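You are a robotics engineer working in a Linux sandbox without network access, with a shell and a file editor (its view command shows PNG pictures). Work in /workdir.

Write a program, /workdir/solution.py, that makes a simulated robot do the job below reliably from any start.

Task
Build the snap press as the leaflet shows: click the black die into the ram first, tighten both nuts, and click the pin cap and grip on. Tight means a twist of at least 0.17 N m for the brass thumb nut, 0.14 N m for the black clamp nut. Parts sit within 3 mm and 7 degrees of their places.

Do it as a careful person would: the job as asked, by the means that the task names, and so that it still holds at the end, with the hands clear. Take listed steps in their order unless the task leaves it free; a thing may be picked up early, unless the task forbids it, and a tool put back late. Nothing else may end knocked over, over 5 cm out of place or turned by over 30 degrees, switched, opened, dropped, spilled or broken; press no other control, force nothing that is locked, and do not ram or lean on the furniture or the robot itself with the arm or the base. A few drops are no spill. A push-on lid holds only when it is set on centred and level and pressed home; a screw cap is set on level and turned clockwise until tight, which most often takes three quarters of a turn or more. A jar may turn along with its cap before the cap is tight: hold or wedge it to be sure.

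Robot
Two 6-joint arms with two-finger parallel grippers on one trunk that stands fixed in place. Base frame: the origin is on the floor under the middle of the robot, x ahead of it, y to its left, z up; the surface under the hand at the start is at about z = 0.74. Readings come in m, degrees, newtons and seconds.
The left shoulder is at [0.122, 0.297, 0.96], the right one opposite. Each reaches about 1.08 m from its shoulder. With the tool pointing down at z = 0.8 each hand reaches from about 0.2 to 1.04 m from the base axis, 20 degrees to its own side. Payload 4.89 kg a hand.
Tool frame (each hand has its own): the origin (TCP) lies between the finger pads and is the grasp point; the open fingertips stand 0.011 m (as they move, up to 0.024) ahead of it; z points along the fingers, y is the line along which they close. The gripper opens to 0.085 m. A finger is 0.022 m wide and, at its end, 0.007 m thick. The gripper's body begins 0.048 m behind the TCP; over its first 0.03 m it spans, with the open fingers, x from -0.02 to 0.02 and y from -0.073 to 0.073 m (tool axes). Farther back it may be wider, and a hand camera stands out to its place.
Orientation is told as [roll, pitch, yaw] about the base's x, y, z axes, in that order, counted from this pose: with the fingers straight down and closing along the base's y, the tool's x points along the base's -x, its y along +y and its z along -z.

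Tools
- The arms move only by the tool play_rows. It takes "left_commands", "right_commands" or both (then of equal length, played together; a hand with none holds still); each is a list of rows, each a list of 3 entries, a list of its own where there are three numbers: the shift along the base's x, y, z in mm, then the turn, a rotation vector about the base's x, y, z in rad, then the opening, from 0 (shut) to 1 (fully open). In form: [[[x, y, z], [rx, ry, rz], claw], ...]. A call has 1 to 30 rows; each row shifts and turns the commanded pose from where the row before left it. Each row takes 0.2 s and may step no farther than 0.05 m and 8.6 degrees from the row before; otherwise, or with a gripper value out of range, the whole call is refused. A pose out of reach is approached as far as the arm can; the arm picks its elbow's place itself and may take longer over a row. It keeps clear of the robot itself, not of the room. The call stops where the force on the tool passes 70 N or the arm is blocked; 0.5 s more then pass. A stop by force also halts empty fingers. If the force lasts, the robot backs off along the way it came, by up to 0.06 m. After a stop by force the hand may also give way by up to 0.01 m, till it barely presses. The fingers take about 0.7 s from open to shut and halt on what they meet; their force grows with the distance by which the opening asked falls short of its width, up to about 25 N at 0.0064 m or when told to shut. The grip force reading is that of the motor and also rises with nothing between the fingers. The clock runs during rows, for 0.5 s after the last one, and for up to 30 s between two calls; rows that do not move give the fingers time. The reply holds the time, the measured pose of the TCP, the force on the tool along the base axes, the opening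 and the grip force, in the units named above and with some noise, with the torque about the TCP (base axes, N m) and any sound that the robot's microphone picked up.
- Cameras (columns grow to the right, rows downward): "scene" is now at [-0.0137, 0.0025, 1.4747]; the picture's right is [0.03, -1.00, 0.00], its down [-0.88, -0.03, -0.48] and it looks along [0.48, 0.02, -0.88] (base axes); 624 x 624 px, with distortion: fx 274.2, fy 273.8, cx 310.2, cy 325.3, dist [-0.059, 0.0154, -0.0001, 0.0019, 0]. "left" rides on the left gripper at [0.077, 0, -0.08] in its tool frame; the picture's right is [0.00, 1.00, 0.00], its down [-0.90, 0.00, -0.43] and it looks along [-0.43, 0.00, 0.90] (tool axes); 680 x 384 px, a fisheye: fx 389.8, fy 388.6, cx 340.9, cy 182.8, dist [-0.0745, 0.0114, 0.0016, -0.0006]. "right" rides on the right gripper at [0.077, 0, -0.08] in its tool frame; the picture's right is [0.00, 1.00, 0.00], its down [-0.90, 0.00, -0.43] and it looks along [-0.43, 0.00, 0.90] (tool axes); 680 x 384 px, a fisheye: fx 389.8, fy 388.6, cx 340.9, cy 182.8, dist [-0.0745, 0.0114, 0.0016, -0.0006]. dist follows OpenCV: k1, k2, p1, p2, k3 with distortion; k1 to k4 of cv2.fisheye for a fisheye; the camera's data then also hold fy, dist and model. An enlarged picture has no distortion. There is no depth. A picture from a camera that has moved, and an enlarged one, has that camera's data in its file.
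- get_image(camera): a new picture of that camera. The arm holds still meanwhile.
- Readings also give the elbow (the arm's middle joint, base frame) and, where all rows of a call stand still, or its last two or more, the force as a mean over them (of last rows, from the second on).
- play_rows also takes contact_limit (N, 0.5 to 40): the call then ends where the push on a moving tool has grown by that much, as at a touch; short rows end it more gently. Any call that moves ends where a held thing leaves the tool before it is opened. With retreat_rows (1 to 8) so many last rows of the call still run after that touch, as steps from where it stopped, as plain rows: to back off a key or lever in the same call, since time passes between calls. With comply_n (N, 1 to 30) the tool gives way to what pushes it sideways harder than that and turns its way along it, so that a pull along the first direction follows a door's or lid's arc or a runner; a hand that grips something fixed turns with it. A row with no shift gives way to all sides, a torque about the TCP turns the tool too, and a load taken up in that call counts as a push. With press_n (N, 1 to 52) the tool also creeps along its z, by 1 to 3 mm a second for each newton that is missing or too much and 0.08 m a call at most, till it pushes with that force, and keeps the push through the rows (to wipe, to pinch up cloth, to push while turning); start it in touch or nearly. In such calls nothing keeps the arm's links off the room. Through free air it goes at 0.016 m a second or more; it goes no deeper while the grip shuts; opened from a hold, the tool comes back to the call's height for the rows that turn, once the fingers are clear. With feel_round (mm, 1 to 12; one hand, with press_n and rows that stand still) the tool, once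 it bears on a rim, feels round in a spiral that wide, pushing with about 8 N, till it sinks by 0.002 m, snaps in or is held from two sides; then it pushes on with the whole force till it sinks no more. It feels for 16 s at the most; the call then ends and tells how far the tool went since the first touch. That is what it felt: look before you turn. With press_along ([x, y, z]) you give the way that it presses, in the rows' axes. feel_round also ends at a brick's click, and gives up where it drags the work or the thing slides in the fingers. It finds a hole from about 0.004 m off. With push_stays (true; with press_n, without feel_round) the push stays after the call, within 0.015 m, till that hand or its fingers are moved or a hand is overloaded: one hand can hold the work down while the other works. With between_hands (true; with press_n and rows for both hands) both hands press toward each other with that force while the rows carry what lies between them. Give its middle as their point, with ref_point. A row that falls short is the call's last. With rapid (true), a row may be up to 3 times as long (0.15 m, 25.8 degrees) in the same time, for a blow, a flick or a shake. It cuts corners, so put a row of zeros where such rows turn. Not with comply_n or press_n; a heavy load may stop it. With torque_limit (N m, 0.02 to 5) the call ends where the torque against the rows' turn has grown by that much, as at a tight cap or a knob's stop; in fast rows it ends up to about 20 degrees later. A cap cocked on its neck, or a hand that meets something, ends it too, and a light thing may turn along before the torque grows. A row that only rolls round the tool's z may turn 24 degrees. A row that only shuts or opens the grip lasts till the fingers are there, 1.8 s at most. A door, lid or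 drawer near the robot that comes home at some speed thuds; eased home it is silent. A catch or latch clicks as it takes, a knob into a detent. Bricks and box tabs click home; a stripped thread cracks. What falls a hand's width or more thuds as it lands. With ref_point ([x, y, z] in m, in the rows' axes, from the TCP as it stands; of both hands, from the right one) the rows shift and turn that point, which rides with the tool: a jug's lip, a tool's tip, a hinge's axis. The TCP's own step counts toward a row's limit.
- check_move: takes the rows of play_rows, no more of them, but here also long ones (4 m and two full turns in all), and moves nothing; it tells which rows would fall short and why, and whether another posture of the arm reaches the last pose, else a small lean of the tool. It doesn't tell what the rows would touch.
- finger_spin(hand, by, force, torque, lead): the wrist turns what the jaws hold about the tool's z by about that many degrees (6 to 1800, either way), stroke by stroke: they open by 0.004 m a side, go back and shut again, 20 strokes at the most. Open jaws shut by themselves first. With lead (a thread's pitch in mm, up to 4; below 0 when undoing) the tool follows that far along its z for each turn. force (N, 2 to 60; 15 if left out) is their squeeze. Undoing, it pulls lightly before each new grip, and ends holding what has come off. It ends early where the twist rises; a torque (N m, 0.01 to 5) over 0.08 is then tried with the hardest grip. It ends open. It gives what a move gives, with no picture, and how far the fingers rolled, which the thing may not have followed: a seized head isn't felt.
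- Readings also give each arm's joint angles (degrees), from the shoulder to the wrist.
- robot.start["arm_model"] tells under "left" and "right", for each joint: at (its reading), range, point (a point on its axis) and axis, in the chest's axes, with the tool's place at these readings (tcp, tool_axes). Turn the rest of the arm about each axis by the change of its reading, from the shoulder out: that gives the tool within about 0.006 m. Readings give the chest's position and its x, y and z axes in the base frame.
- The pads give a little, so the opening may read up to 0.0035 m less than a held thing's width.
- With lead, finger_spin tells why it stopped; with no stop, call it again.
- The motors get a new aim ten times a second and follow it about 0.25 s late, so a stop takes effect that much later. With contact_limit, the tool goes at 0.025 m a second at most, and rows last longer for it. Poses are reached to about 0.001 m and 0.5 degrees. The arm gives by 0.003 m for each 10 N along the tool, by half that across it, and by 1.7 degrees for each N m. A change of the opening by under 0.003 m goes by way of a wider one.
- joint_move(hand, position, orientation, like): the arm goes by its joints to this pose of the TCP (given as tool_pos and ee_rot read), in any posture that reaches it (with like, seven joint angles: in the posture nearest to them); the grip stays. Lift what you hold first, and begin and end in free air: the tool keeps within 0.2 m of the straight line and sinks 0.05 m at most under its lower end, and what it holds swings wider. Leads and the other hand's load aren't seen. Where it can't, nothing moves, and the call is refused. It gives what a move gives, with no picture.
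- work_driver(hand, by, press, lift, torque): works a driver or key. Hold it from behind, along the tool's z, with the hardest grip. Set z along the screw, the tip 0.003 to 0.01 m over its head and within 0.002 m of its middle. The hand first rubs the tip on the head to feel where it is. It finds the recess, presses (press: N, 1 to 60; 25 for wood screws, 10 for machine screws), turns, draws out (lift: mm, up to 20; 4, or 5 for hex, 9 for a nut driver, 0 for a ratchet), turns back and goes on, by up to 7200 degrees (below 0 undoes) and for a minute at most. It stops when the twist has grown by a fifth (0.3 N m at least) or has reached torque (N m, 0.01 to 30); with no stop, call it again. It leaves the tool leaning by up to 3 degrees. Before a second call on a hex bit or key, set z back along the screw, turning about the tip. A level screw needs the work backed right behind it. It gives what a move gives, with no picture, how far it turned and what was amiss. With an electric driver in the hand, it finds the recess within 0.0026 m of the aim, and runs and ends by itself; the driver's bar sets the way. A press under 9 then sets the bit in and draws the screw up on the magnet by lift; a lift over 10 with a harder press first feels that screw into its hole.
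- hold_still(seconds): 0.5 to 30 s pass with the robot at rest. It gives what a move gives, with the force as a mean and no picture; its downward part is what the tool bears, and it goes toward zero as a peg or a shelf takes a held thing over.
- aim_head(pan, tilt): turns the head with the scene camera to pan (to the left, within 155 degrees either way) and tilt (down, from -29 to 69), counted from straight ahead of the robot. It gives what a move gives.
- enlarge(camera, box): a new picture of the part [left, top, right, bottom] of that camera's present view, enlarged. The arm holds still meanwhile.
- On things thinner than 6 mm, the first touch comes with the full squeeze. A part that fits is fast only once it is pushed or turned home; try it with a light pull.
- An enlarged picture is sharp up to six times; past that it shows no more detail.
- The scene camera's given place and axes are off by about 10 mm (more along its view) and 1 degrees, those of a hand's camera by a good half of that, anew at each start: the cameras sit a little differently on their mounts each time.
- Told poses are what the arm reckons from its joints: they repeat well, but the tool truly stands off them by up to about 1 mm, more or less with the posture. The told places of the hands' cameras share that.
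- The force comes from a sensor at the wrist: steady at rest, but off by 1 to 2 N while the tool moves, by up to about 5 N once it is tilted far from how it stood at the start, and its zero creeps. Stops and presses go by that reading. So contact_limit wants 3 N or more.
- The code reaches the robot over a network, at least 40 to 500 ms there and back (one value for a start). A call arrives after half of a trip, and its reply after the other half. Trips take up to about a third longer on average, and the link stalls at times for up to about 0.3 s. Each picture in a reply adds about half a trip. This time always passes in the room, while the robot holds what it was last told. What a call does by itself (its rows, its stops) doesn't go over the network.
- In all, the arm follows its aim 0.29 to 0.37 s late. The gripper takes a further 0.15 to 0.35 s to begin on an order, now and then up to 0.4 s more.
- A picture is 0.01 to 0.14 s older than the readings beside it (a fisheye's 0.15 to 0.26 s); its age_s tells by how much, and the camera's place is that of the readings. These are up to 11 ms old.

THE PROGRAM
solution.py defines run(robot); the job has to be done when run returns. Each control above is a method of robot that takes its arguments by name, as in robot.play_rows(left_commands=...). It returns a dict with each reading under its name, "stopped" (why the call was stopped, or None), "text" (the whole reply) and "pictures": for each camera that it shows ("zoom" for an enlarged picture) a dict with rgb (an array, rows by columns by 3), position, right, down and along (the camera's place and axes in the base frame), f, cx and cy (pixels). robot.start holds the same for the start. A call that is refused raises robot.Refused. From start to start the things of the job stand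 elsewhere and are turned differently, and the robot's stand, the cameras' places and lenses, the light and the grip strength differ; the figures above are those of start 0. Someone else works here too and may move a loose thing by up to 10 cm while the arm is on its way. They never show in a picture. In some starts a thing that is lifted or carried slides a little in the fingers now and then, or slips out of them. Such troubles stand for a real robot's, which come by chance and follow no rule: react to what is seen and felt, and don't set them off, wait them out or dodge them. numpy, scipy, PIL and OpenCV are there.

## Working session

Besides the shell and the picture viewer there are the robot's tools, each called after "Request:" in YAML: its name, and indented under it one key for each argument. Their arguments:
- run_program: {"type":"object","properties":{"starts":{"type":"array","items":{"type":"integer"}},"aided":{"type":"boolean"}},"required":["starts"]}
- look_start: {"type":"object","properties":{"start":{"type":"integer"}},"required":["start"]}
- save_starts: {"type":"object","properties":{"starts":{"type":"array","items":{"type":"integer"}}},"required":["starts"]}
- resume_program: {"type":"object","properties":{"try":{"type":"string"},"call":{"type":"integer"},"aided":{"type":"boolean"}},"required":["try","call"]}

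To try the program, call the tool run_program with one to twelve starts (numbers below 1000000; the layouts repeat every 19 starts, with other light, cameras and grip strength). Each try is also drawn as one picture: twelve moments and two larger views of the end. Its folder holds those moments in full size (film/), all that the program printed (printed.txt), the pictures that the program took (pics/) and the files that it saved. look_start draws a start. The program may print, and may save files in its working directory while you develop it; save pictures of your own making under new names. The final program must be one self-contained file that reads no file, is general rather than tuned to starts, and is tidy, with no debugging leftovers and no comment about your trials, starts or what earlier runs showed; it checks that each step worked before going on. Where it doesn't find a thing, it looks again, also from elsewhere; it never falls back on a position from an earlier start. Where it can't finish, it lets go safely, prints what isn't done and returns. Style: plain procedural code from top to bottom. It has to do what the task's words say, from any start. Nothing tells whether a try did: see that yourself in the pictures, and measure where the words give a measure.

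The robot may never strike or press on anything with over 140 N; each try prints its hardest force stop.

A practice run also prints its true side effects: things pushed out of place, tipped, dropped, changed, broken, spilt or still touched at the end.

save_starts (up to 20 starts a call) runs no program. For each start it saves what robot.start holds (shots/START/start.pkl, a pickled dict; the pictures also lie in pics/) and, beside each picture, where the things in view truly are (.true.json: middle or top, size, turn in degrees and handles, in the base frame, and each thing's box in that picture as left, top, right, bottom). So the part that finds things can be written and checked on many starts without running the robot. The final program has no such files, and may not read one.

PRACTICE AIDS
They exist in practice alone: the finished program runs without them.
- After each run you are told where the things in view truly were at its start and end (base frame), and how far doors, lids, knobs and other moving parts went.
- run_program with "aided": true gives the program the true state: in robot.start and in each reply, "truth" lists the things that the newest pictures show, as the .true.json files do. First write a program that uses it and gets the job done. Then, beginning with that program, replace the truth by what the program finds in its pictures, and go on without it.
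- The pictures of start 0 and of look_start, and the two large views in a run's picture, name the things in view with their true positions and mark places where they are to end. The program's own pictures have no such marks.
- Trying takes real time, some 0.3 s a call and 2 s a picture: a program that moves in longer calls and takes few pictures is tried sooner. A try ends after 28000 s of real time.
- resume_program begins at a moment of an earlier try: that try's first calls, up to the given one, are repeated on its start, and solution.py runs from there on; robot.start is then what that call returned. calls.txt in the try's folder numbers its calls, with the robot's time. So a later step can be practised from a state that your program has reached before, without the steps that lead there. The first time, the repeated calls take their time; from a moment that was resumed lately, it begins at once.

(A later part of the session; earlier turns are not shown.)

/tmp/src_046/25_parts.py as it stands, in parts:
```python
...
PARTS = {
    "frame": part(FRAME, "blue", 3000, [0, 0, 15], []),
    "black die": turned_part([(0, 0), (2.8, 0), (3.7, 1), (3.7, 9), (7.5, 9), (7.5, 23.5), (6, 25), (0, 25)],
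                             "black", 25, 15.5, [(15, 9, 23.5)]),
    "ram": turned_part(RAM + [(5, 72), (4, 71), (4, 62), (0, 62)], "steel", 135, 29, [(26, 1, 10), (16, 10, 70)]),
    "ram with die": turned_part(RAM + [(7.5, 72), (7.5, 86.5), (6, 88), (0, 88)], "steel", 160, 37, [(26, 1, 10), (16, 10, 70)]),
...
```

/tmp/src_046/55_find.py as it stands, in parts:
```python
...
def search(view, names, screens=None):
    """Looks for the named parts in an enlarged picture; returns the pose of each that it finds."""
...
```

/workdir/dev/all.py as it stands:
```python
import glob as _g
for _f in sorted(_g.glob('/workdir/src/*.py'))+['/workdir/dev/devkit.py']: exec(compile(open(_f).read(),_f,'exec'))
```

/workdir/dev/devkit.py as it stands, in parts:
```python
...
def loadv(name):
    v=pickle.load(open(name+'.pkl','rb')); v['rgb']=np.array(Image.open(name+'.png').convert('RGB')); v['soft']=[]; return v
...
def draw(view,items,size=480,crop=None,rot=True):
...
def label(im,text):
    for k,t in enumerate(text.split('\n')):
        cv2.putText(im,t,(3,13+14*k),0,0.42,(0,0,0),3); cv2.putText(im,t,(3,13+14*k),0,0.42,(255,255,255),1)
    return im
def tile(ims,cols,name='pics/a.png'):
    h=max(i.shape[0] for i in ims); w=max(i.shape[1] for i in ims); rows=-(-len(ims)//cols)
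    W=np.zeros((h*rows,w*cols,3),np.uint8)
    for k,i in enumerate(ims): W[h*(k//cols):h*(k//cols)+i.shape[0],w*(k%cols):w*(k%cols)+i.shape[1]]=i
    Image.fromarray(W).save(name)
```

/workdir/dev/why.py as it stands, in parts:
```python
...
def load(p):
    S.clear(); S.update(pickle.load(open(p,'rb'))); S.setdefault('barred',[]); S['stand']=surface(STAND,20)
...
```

View /workdir/pics/a.png

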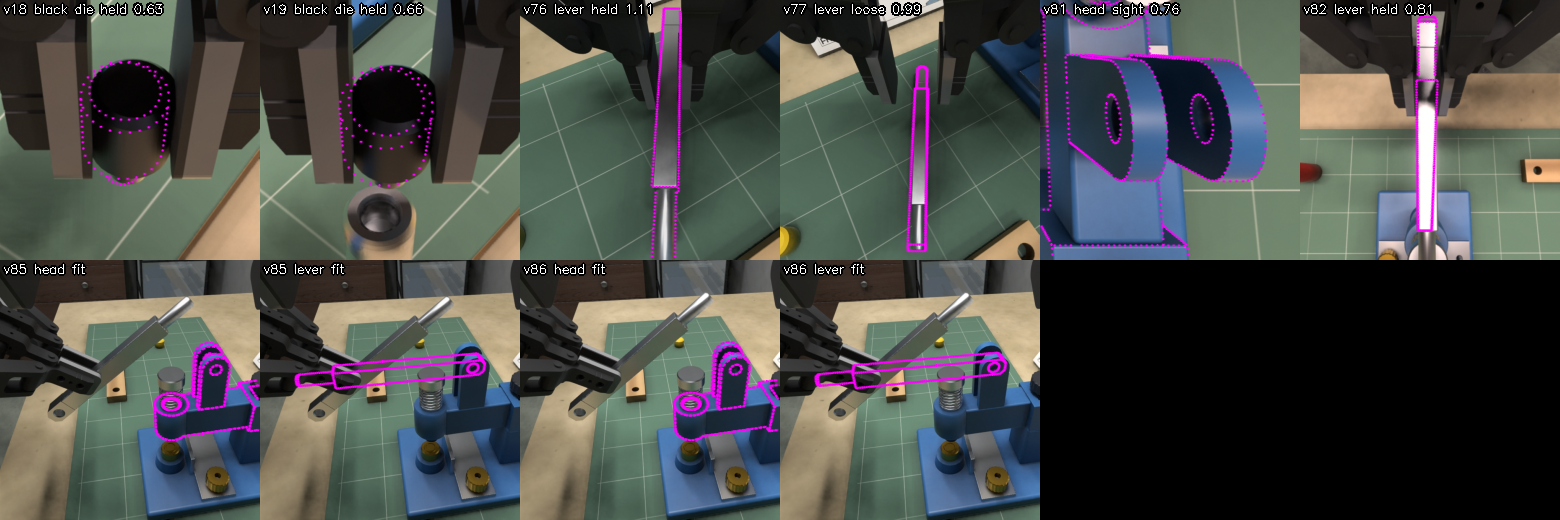

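```bash
cd /workdir; awk '/\[29[0-9] /,/\[42[0-9] /' runs/047_start4/log.txt | cut -c1-200 | head -70; echo; grep -h " in hand " runs/04[4-7]_start*/log.txt | python3 -c "
import sys,re
for l in sys.stdin:
    d=[float(x) for x in re.search(r' d \[([^\]]*)\]',l)[1].split()]
    if max(map(abs,d))>1.8: print(re.sub(' +',' ',l)[:130].strip())"; grep -n "clamp nut" runs/047_start5/log.txt | head -6 | cut -c1-200
```

```text
  [290 624s] pinch ('thumb nut', 0.35700000000000004) 0.358 1,4/-1,6 4,9/-0,12 4,14/0,15 5,20/-1,21 8,24/-0,24 10,27/2,27 11,28/2,27 13,29/4,30 12,29/4,30 13,29/6,29 16,32/9,30 16,30/10,30 16,30/10,30
  [291 625s] == 5 tighten the thumb nut True
  [291 625s] plan head (3.3, [('left', 1), ('left', 0)]) 0.1s
  [298 646s] loose head v57 l 0.82 moved 8.5 [ 0.7  -0.84 -2.72] at [-37.77 437.64   0.97] tilt 3.9
  [298 646s] plan head (3.3, [('left', 4), ('left', 0)]) 0.0s
  [301 648s] loose head v58 l 0.82 moved 2.3 [-0.54  0.59 -0.61] at [-38.2  439.22  -0.13] tilt 3.3
  [304 652s] play_rows left {'contact_limit': 7} at [-80.88 450.99 110.19] F [-0.9  1.1  1.8] M [-0.04  0.01  0.02] op 41.6 {'stopped': 'stopped in row 3 (left hand): the force on the too'}
  [307 655s] loose head v59 l 0.82 moved 2.3 [ 0.05 -0.38  0.04] at [-38.4  437.78   0.08] tilt 3.6
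  [307 655s] plan head (3.3, [('left', 4), ('left', 0)]) 0.0s
  [310 658s] loose head v60 l 0.82 moved 1.7 [0.23 0.   0.16] at [-37.98 438.42   0.23] tilt 3.4
  [313 661s] play_rows left {'contact_limit': 7} at [-80.18 451.68 109.99] F [-0.3  1.7  0.7] M [-0.07 -0.04  0.01] op 41.6 {'stopped': 'stopped in row 3 (left hand): the force on the too'}
  [316 664s] loose head v61 l 0.80 moved 1.3 [-0.04  0.13 -0.27] at [-38.33 437.85  -0.29] tilt 3.2
  [316 664s] plan head (3.3, [('left', 3), ('left', 0)]) 0.1s
  [319 667s] loose head v62 l 0.81 moved 2.4 [0.01 0.03 0.32] at [-38.05 438.71   0.06] tilt 3.4
  [322 670s] play_rows left {'contact_limit': 7} at [-80.58 450.29 110.19] F [-0.6  1.1  1.2] M [-0.08  0.01  0.  ] op 42.0 {'stopped': 'stopped in row 3 (left hand): the force on the too'}
  [325 673s] loose head v63 l 0.86 moved 3.7 [ 0.02 -0.15 -0.92] at [-38.38 437.49  -0.9 ] tilt 3.5
  [325 673s] plan head (3.4, [('left', 3), ('left', 0)]) 0.1s
  [328 676s] loose head v64 l 0.81 moved 2.4 [-0.11  0.19  0.93] at [-38.28 438.41   0.01] tilt 3.1
  [331 680s] play_rows left {'contact_limit': 7} at [-79.97 451.88 110.49] F [-1.2  1.6  2.1] M [-0.11 -0.02  0.  ] op 41.2 {'stopped': 'stopped in row 3 (left hand): the force on the too'}
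  [334 683s] loose head v65 l 0.82 moved 1.8 [ 0.28 -0.31 -0.32] at [-37.91 437.5    0.39] tilt 3.9
  [334 683s] plan head (3.3, [('left', 4), ('left', 0)]) 0.0s
  [337 686s] loose head v66 l 0.81 moved 1.3 [0.14 0.19 0.45] at [-37.71 438.16   0.61] tilt 3.6
  [340 689s] play_rows left {'contact_limit': 7} at [-80.68 451.19 110.79] F [-1.2  1.3  0.9] M [-0.05 -0.04  0.01] op 41.2 {'stopped': 'stopped in row 3 (left hand): the force on the too'}
  [343 692s] loose head v67 l 0.83 moved 1.4 [ 0.17 -0.36  0.18] at [-37.54 437.2    1.27] tilt 4.2
  [343 692s] plan head (3.3, [('left', 4), ('left', 0)]) 0.0s
  [346 695s] loose head v68 l 0.80 moved 1.8 [-0.56  0.37 -0.14] at [-38.15 438.31   0.43] tilt 3.4
  [349 698s] play_rows left {'contact_limit': 7} at [-80.38 451.38 109.69] F [-0.3  1.2 -0.4] M [-0.1  -0.02 -0.02] op 41.2 {'stopped': 'stopped in row 3 (left hand): the force on the too'}
  [352 702s] loose head v69 l 0.83 moved 2.2 [ 0.12 -0.12 -0.55] at [-38.22 437.45  -0.04] tilt 3.7
  [352 702s] plan head (3.3, [('left', 4), ('left', 0)]) 0.0s
  [355 704s] loose head v70 l 0.82 moved 1.6 [0.14 0.35 0.36] at [-37.77 438.55   0.51] tilt 3.7
  [358 708s] play_rows left {'contact_limit': 7} at [-81.67 451.89 110.69] F [0.3 0.9 0.5] M [-0.15  0.04 -0.03] op 41.2 {'stopped': 'stopped in row 3 (left hand): the force on the too'}
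  [361 711s] loose head v71 l 0.83 moved 1.9 [-0.18 -0.34 -0.65] at [-38.28 437.52  -0.45] tilt 3.6
  [361 711s] plan head (3.3, [('left', 4), ('left', 0)]) 0.0s
  [364 714s] loose head v72 l 0.81 moved 2.1 [0.08 0.06 0.78] at [-38.02 438.29   0.25] tilt 3.2
  [367 717s] play_rows left {'contact_limit': 7} at [-79.88 451.78 109.79] F [-0.1  1.  -0.3] M [-0.11 -0.05 -0.02] op 41.2 {'stopped': 'stopped in row 3 (left hand): the force on the too'}
  [370 720s] loose head v73 l 0.83 moved 1.9 [ 0.48 -0.26 -0.28] at [-37.6  437.     0.64] tilt 4.1
  [370 720s] plan head (3.3, [('left', 4), ('left', 0)]) 0.0s
  [373 723s] loose head v74 l 0.81 moved 1.8 [-0.33  0.56 -0.1 ] at [-37.88 438.38   0.01] tilt 3.4
  [376 726s] play_rows left {'contact_limit': 7} at [-80.58 451.39 110.29] F [-0.9  1.3  1.7] M [-0.07  0.01  0.01] op 41.6 {'stopped': 'stopped in row 3 (left hand): the force on the too'}
  [379 729s] loose head v75 l 0.82 moved 1.3 [ 0.07 -0.09  0.01] at [-38.01 437.74  -0.05] tilt 3.3
  [379 729s] plan head (3.3, [('left', 3), ('left', 0)]) 0.0s
  [382 732s] loose head v76 l 0.80 moved 1.4 [-0.19 -0.07 -0.11] at [-38.07 438.17  -0.21] tilt 3.3
  [385 736s] play_rows left {'contact_limit': 7} at [-80.68 451.19 110.19] F [-0.6  0.6  0.8] M [0.   0.02 0.01] op 41.6 {'stopped': 'stopped in row 3 (left hand): the force on the too'}
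  [388 739s] loose head v77 l 0.82 moved 1.8 [-0.02 -0.02  0.22] at [-38.41 437.49  -0.29] tilt 3.1
  [388 739s] plan head (3.3, [('left', 3), ('left', 0)]) 0.0s
  [391 742s] loose head v78 l 0.81 moved 1.6 [ 0.06  0.06 -0.22] at [-38.15 438.18  -0.5 ] tilt 2.9
  [397 750s] in hand head v79 l 1.10 mid [-13.16   0.24  66.55] d [-0.39  0.24 -0.26] [-0.09  1.94  0.19] op 27.2 Fz -4.8 tool [ 0.21 -0.09  0.05]
  [397 750s] vantage head [ 35.38 -44.7    0.07] tool z [ 0.04 -0.   -1.  ] x [-1.   -0.01 -0.04]
  [401 761s] in hand head v80 l 1.02 mid [-12.91   0.35  66.39] d [ 0.25  0.11 -0.16] [-0.14  0.15 -0.12] op 27.2 Fz -4.2 tool [ 1.02 -0.3  -0.11]
  [402 761s] sight frame v81 s 0.70 n 279 d seat [-0.06 -0.12  0.01] [ 0.02  0.01 -0.01]
  [405 763s] in hand head v82 l 0.77 mid [-12.59   0.41  66.37] d [ 0.32  0.07 -0.02] [-0.1   0.05 -0.14] op 27.2 Fz -4.3 tool [ 0.87 -0.18  0.09]
  [410 776s] play_rows left {'contact_limit': 12} at [-14.56  -0.17 163.29] F [-0.31  1.1   1.24] M [-0.13 -0.18 -0.05] op 27.2 {}
  [410 776s] push short -0.5 calls 1 aside [-0.08  0.01  0.  ] load [-0.06  0.1   5.51]
  [412 778s] slid head True off [ 0.02  0.26 -0.24] origin [-50.03   0.14  74.77] load [ 0.12 -0.79  1.56]
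  [415 782s] confirm head v83 s 0.75 n 278 [-50.11   0.44  73.99] off seat [-0.35  0.39 -0.5 ] tilt 0.6 yaw -0.0
  [416 783s] == 6 put the head on the column True
  [416 783s] plan clamp nut (0.8, [('right', 0), ('right', 0)]) 0.1s
  [422 797s] loose clamp nut v84 l 0.93 moved 2.2 [-2.06 -0.63  0.06] at [ -89.76 -371.85    0.07] tilt 0.0

[415 1043s] in hand ram with die v68 l 0.71 mid [14.07 -0.03 22.95] d [11.86 -0.03 3.08] [ 0.07 41.24 0.07] op 16.0 Fz -2.3 tool
[444 1090s] in hand ram with die v74 l 0.64 mid [-7.04 -0.16 12.84] d [-9.88 -0.16 -6.62] [-0.21 20.02 -0.16] op 16.0 Fz -2.5 too
[447 1095s] in hand ram with die v75 l 0.74 mid [-6.7 -0.32 15.39] d [ 0.35 -0.16 2.56] [-0.12 0.59 -0.1 ] op 16.0 Fz -1.6 tool [
[383 981s] in hand ram with die v63 l 0.55 mid [13.35 -0.47 17.07] d [11.45 -0.47 1.62] [-0.12 -5.44 -0.22] op 15.6 Fz 0.4 tool [
[386 990s] in hand ram with die v64 l 1.22 mid [ 8.44 -0.83 23.34] d [-4.9 -0.36 6.28] [-0.14 3.81 -0.15] op 15.6 Fz -5.3 tool [
[213 532s] in hand head v39 l 0.96 mid [-7.14 0.4 71.27] d [4.84 0.19 4.39] [-0.28 4.82 -0.02] op 27.2 Fz -3.5 tool [-0.03 -0.15
[349 803s] in hand spring v54 l 0.80 mid [-2.55 0.12 22.6 ] d [-1.87 -0.07 2.04] [ 0.04 -1.63 -0.07] op 24.0 Fz -1.5 tool [-0.49
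[177 382s] in hand thumb nut v41 l 1.17 mid [ 1.99 -1.08 19.86] d [1.9 0.01 1.3 ] [-0.01 0.34 -0. ] op 23.8 Fz -1.0 tool [0.41 0.
[240 553s] in hand head v39 l 0.97 mid [-10.5 0.57 71.31] d [2.4 0.18 4.43] [-0.16 2.99 0.04] op 27.2 Fz -4.4 tool [-0.2 0.01 0.0
[267 600s] in hand clamp nut v44 l 1.03 mid [ 0.16 -0.03 23.51] d [ 0.61 -0.03 5.64] [ 0.04 -0.92 0.01] op 31.9 Fz -0.2 tool [0.0
[562 1230s] in hand pin v97 l 1.17 mid [10.19 0.09 18.63] d [-2.06 -0.17 -0.15] [ 0. -0.67 -0.13] op 19.6 Fz 0.1 tool [ 0.29 -1.1
[312 736s] in hand head v61 l 1.02 mid [-22.45 -0.69 66.04] d [ 1.95 -0.3 4.38] [0.22 3.93 0.04] op 27.3 Fz -3.3 tool [ 0.17 -0.1
[560 1331s] in hand pin v95 l 0.82 mid [ 9.86 0.25 26.54] d [-2.11 0.41 1.11] [-0.02 -7.34 -0.01] op 19.9 Fz -0.2 tool [0.68 0.51
[57 113s] in hand black die v18 l 0.88 mid [ 4.55 -0.13 19.07] d [ 4.46 -0.13 -0.36] [-0.01 -3.37 -0.01] op 14.7 Fz -0.5 tool [0.
[369 868s] in hand head v74 l 0.83 mid [-10.48 0.72 70.27] d [0.99 0.22 2.88] [-0.11 3.15 -0.19] op 27.2 Fz -3.9 tool [ 0.02 0.11
[391 910s] in hand clamp nut v78 l 0.92 mid [-1.87 0.81 14.99] d [-1.98 0.26 -1.62] [ 0.06 -1. -0.01] op 31.7 Fz 0.0 tool [-0.31
[61 132s] in hand black die v19 l 0.66 mid [ 3.68 -0.02 13.35] d [ 4.27 0.02 -5.87] [-0.01 -7.67 -0. ] op 14.7 Fz -0.6 tool [-0.5
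[559 1168s] in hand lever v82 l 0.81 mid [25.31 -1.38 53.55] d [-5.93 -0.38 23.08] [ 0.17 -40.17 -0.27] op 12.0 Fz -2.3 tool [-0.
[581 1211s] in hand lever v87 l 0.78 mid [26.37 -1.31 45.26] d [ -0.21 -1.38 -10.97] [-0.24 7.36 -0.34] op 12.0 Fz -1.8 tool [ 0.
121:  [379 887s] plan clamp nut (0.9, [('right', 0), ('right', 0)]) 0.2s
122:  [382 892s] loose clamp nut v76 l 0.99 moved 1.6 [1.61 0.14 0.03] at [  61.92 -298.      0.05] tilt 0.0
123:  [388 901s] in hand clamp nut v77 l 1.00 mid [ 0.11  0.55 16.61] d [-0.38  0.55 -0.41] [ 0.01 -0.83 -0.01] op 32.3 Fz -0.1 tool [ 0.19 -0.55 -0.03]
124:  [388 901s] vantage clamp nut [22.09 27.15 35.  ] tool z [-0.01 -0.01 -1.  ] x [-0.63 -0.78  0.01]
125:  [391 910s] in hand clamp nut v78 l 0.92 mid [-1.87  0.81 14.99] d [-1.98  0.26 -1.62] [ 0.06 -1.   -0.01] op 31.7 Fz 0.0 tool [-0.31  0.47 -0.16]
127:  [395 913s] in hand clamp nut v80 l 0.88 mid [-1.81  1.07 14.64] d [ 0.06  0.26 -0.35] [ 0.02 -0.5  -0.  ] op 31.7 Fz 0.4 tool [-0.07  0.34 -0.01]
```

```bash
cd /workdir; cat dev/devkit.py dev/why.py; awk '/\[22[0-9] /,/\[25[0-9] /' runs/047_start14/log.txt | cut -c1-220
```

```text
# ======================= development helpers
import pickle, time, os
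from PIL import Image
np.set_printoptions(precision=2, suppress=True, linewidth=200)
TRUE={"brass die":"brass die","edge guide":"edge guide","head":"press head","spring":"return spring","ram":"ram","lever":"press lever","pin":"pivot pin","thumb nut":"brass thumb nut","clamp nut":"black clamp nut","black die":"black die","grip":"lever grip","cap":"pin cap"}
def keep(name,view):
    pickle.dump({k:v for k,v in view.items() if k not in('soft','rgb')},open(name+'.pkl','wb')); Image.fromarray(view['rgb']).save(name+'.png',compress_level=1); return view
def loadv(name):
    v=pickle.load(open(name+'.pkl','rb')); v['rgb']=np.array(Image.open(name+'.png').convert('RGB')); v['soft']=[]; return v
def dump(name): pickle.dump(dict({k:v for k,v in S.items() if k not in('robot','reading')},grasps={},reading={k:v for k,v in S.get('reading',{}).items() if k not in('pictures',)}),open(name+'.state','wb'))
def truth_world(truth):
    T={t['name']:t for t in truth}
    S['press']=pose(np.array(T['press frame']['centre'])*1000*[1,1,0]+[0,0,749.3])
    t=T['snap press leaflet']; S['leaflets']=[(pose(np.array(t['centre'])*1000*[1,1,0]+[0,0,740],turn(Z,t['yaw']+90))@pose([-96.5,0,0]))]
    return T
def draw(view,items,size=480,crop=None,rot=True):
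    im=view['rgb'].copy(); uvs=[]
    for shape,T,*sc in items:
        i=outline(shape,T,view,sc[0] if sc else None,most=700); uvs.append(project(view,apply(T,shape['point'][i])))
    lo=np.zeros(2); w=max(im.shape)
    if crop and uvs and len(uvs[0]): uv=uvs[0]; c=(uv.max(0)+uv.min(0))/2; w=np.ptp(uv,axis=0).max()*crop+10; lo=c-w/2
    k=size/w
    if k<0.7: im=cv2.GaussianBlur(im,(0,0),0.4/k)
    im=cv2.warpAffine(im,np.array([[k,0,-lo[0]*k],[0,k,-lo[1]*k]]),(size,size if crop else int(im.shape[0]*k)),flags=cv2.INTER_CUBIC)
    for uv,col in zip(uvs,[(255,0,255),(0,255,255),(255,128,0)]*9):
        for u in (uv-lo)*k: cv2.circle(im,(int(u[0]*16),int(u[1]*16)),10,col,-1,cv2.LINE_AA,4)
    return np.ascontiguousarray(im[::-1,::-1] if rot and view['camera']!='scene' else im)
def label(im,text):
    for k,t in enumerate(text.split('\n')):
        cv2.putText(im,t,(3,13+14*k),0,0.42,(0,0,0),3); cv2.putText(im,t,(3,13+14*k),0,0.42,(255,255,255),1)
    return im
def tile(ims,cols,name='pics/a.png'):
    h=max(i.shape[0] for i in ims); w=max(i.shape[1] for i in ims); rows=-(-len(ims)//cols)
    W=np.zeros((h*rows,w*cols,3),np.uint8)
    for k,i in enumerate(ims): W[h*(k//cols):h*(k//cols)+i.shape[0],w*(k%cols):w*(k%cols)+i.shape[1]]=i
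    Image.fromarray(W).save(name)
exec(open('/workdir/dev/all.py').read())
def load(p):
    S.clear(); S.update(pickle.load(open(p,'rb'))); S.setdefault('barred',[]); S['stand']=surface(STAND,20)
def local(T): return apply(inv(S['press']),T[:3,3])
def loose_options(name,n=6):
    cloud=obstacles(name); st=station(name,S['at'][name],cloud); G,widths,poor=grasps(name)
    idx=np.argwhere(np.isfinite(st['cost'])); print(name,'at',local(S['at'][name]),'axis',S['at'][name][:3,2],'finite',len(idx),'leaflet',[local(T) for T in S['leaflets']])
    out=[]
    for h,g,s in idx[np.random.default_rng(0).permutation(len(idx))[:1500]]:
        W=st['spins'][s]@G[g]; out.append((min(clearance(HANDS[h],T,widths[g]+14,cloud) for T in (W,backed(W,14),backed(W,35))),clearance(HANDS[h],W,widths[g]+5,cloud),HANDS[h],W[:3,2].round(2),W[:3,1].round(2),round(float(st['cost'][h,g,s]+poor[g]),1)))
    for o in sorted(out,key=lambda o:-o[0])[:n]: print('  %.1f %.1f'%o[:2],*o[2:])
def deep(name,goals,own=False,hands=HANDS):
    t=time.time(); keep={}
    import builtins
    global stopovers,station,look_into
    _so,_li=stopovers,look_into; n=[0]
    def so(*a): keep['stops']=_so(*a); return keep['stops']
    def li(name,place,h,g): n[0]+=1; keep.setdefault('first',place); return _li(name,place,h,g)
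    stopovers,look_into=so,li
    try: plan(name,goals,hands,own); print('plan',S['last plan'])
    except RuntimeError as e: print(e)
    stopovers,look_into=_so,_li
    print('looks',n[0],'%.1fs'%(time.time()-t),'goal finite',[np.isfinite(g['best']).sum(1) for g in goals])
    if 'first' in keep:
        st=keep['first']; print('start finite',np.isfinite(st['best']).sum(1),'sure',len(st['sure']))
        for p in keep.get('stops',[])[::max(1,len(keep.get('stops',[]))//14)]: print('  stop',local(p['spins'][0]).round(),p['spins'][0][:3,2].round(1),np.isfinite(p['best']).sum(1),'with start',np.isfinite(p['best']+st['best']).sum(1),'with goal',np.isfinite(p['best']+goals[0]['best']).sum(1))
  [221 567s] pinch ('thumb nut', 0.35700000000000004) 0.395 0,9/-2,9 -0,13/-3,13 -1,16/-3,19 1,23/-4,24 3,28/-2,28 6,29/1,29 6,29/3,29 7,31/5,31 9,31/6,30 9,28/8,28 11,32/7,30 12,30/8,30 12,30/10,31 14,31/11,28 15,30/14,
  [222 569s] == 5 tighten the thumb nut True
  [222 569s] plan head (3.4, [('right', 0), ('right', 0)]) 0.0s
  [229 591s] loose head v37 l 1.13 moved 1.4 [ 0.54  1.12 -0.23] at [ 97.58 272.31  -0.01] tilt 0.0
  [235 601s] in hand head v38 l 1.15 mid [-14.14   0.28  65.95] d [-1.09  0.28 -0.8 ] [-0.25  0.29 -0.2 ] op 27.3 Fz -4.0 tool [ 1.01 -0.67  0.23]
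  [235 601s] vantage head [ 34.96 -45.03   0.2 ] tool z [ 0. -0. -1.] x [-1.  0. -0.]
  [237 607s] play_rows right {} at [ 51.89 171.3  225.07] F [ 0.2 -0.5 -0.2] M [ 0.06  0.01 -0.02] op 18.3 {'stopped': 'stopped in row 16 (right hand): the held thing lef', 'heard': 'thud'}
LOST head 18.3
  [237 607s] SEEK ['head']
  [248 615s] sought {'head': ([83.0, 187.0, 0.0], 0, 1.11)}
  [248 615s] plan head (2.9, [('right', 0), ('right', 0)]) 0.0s
  [252 634s] loose head v47 l 1.13 moved 1.1 [ 0.38  0.9  -0.16] at [ 83.5  188.05   0.02] tilt 0.1
```

```bash
cd /workdir; python3 - <<'EOF'
exec(open('dev/all.py').read())
d='runs/047_start4'; M=pickle.load(open(d+'/marks.pkl','rb')); ims=[]
for i,n,T,t in M:
    if i in (57,58,78,79):
        v=loadv(f'{d}/v{i}'); ims.append(label(draw(v,[(PARTS[n]['shape'],T)],700,1.2),f'v{i} {n} {t}'))
tile(ims,2)
EOF
```

```text
(no output)
```

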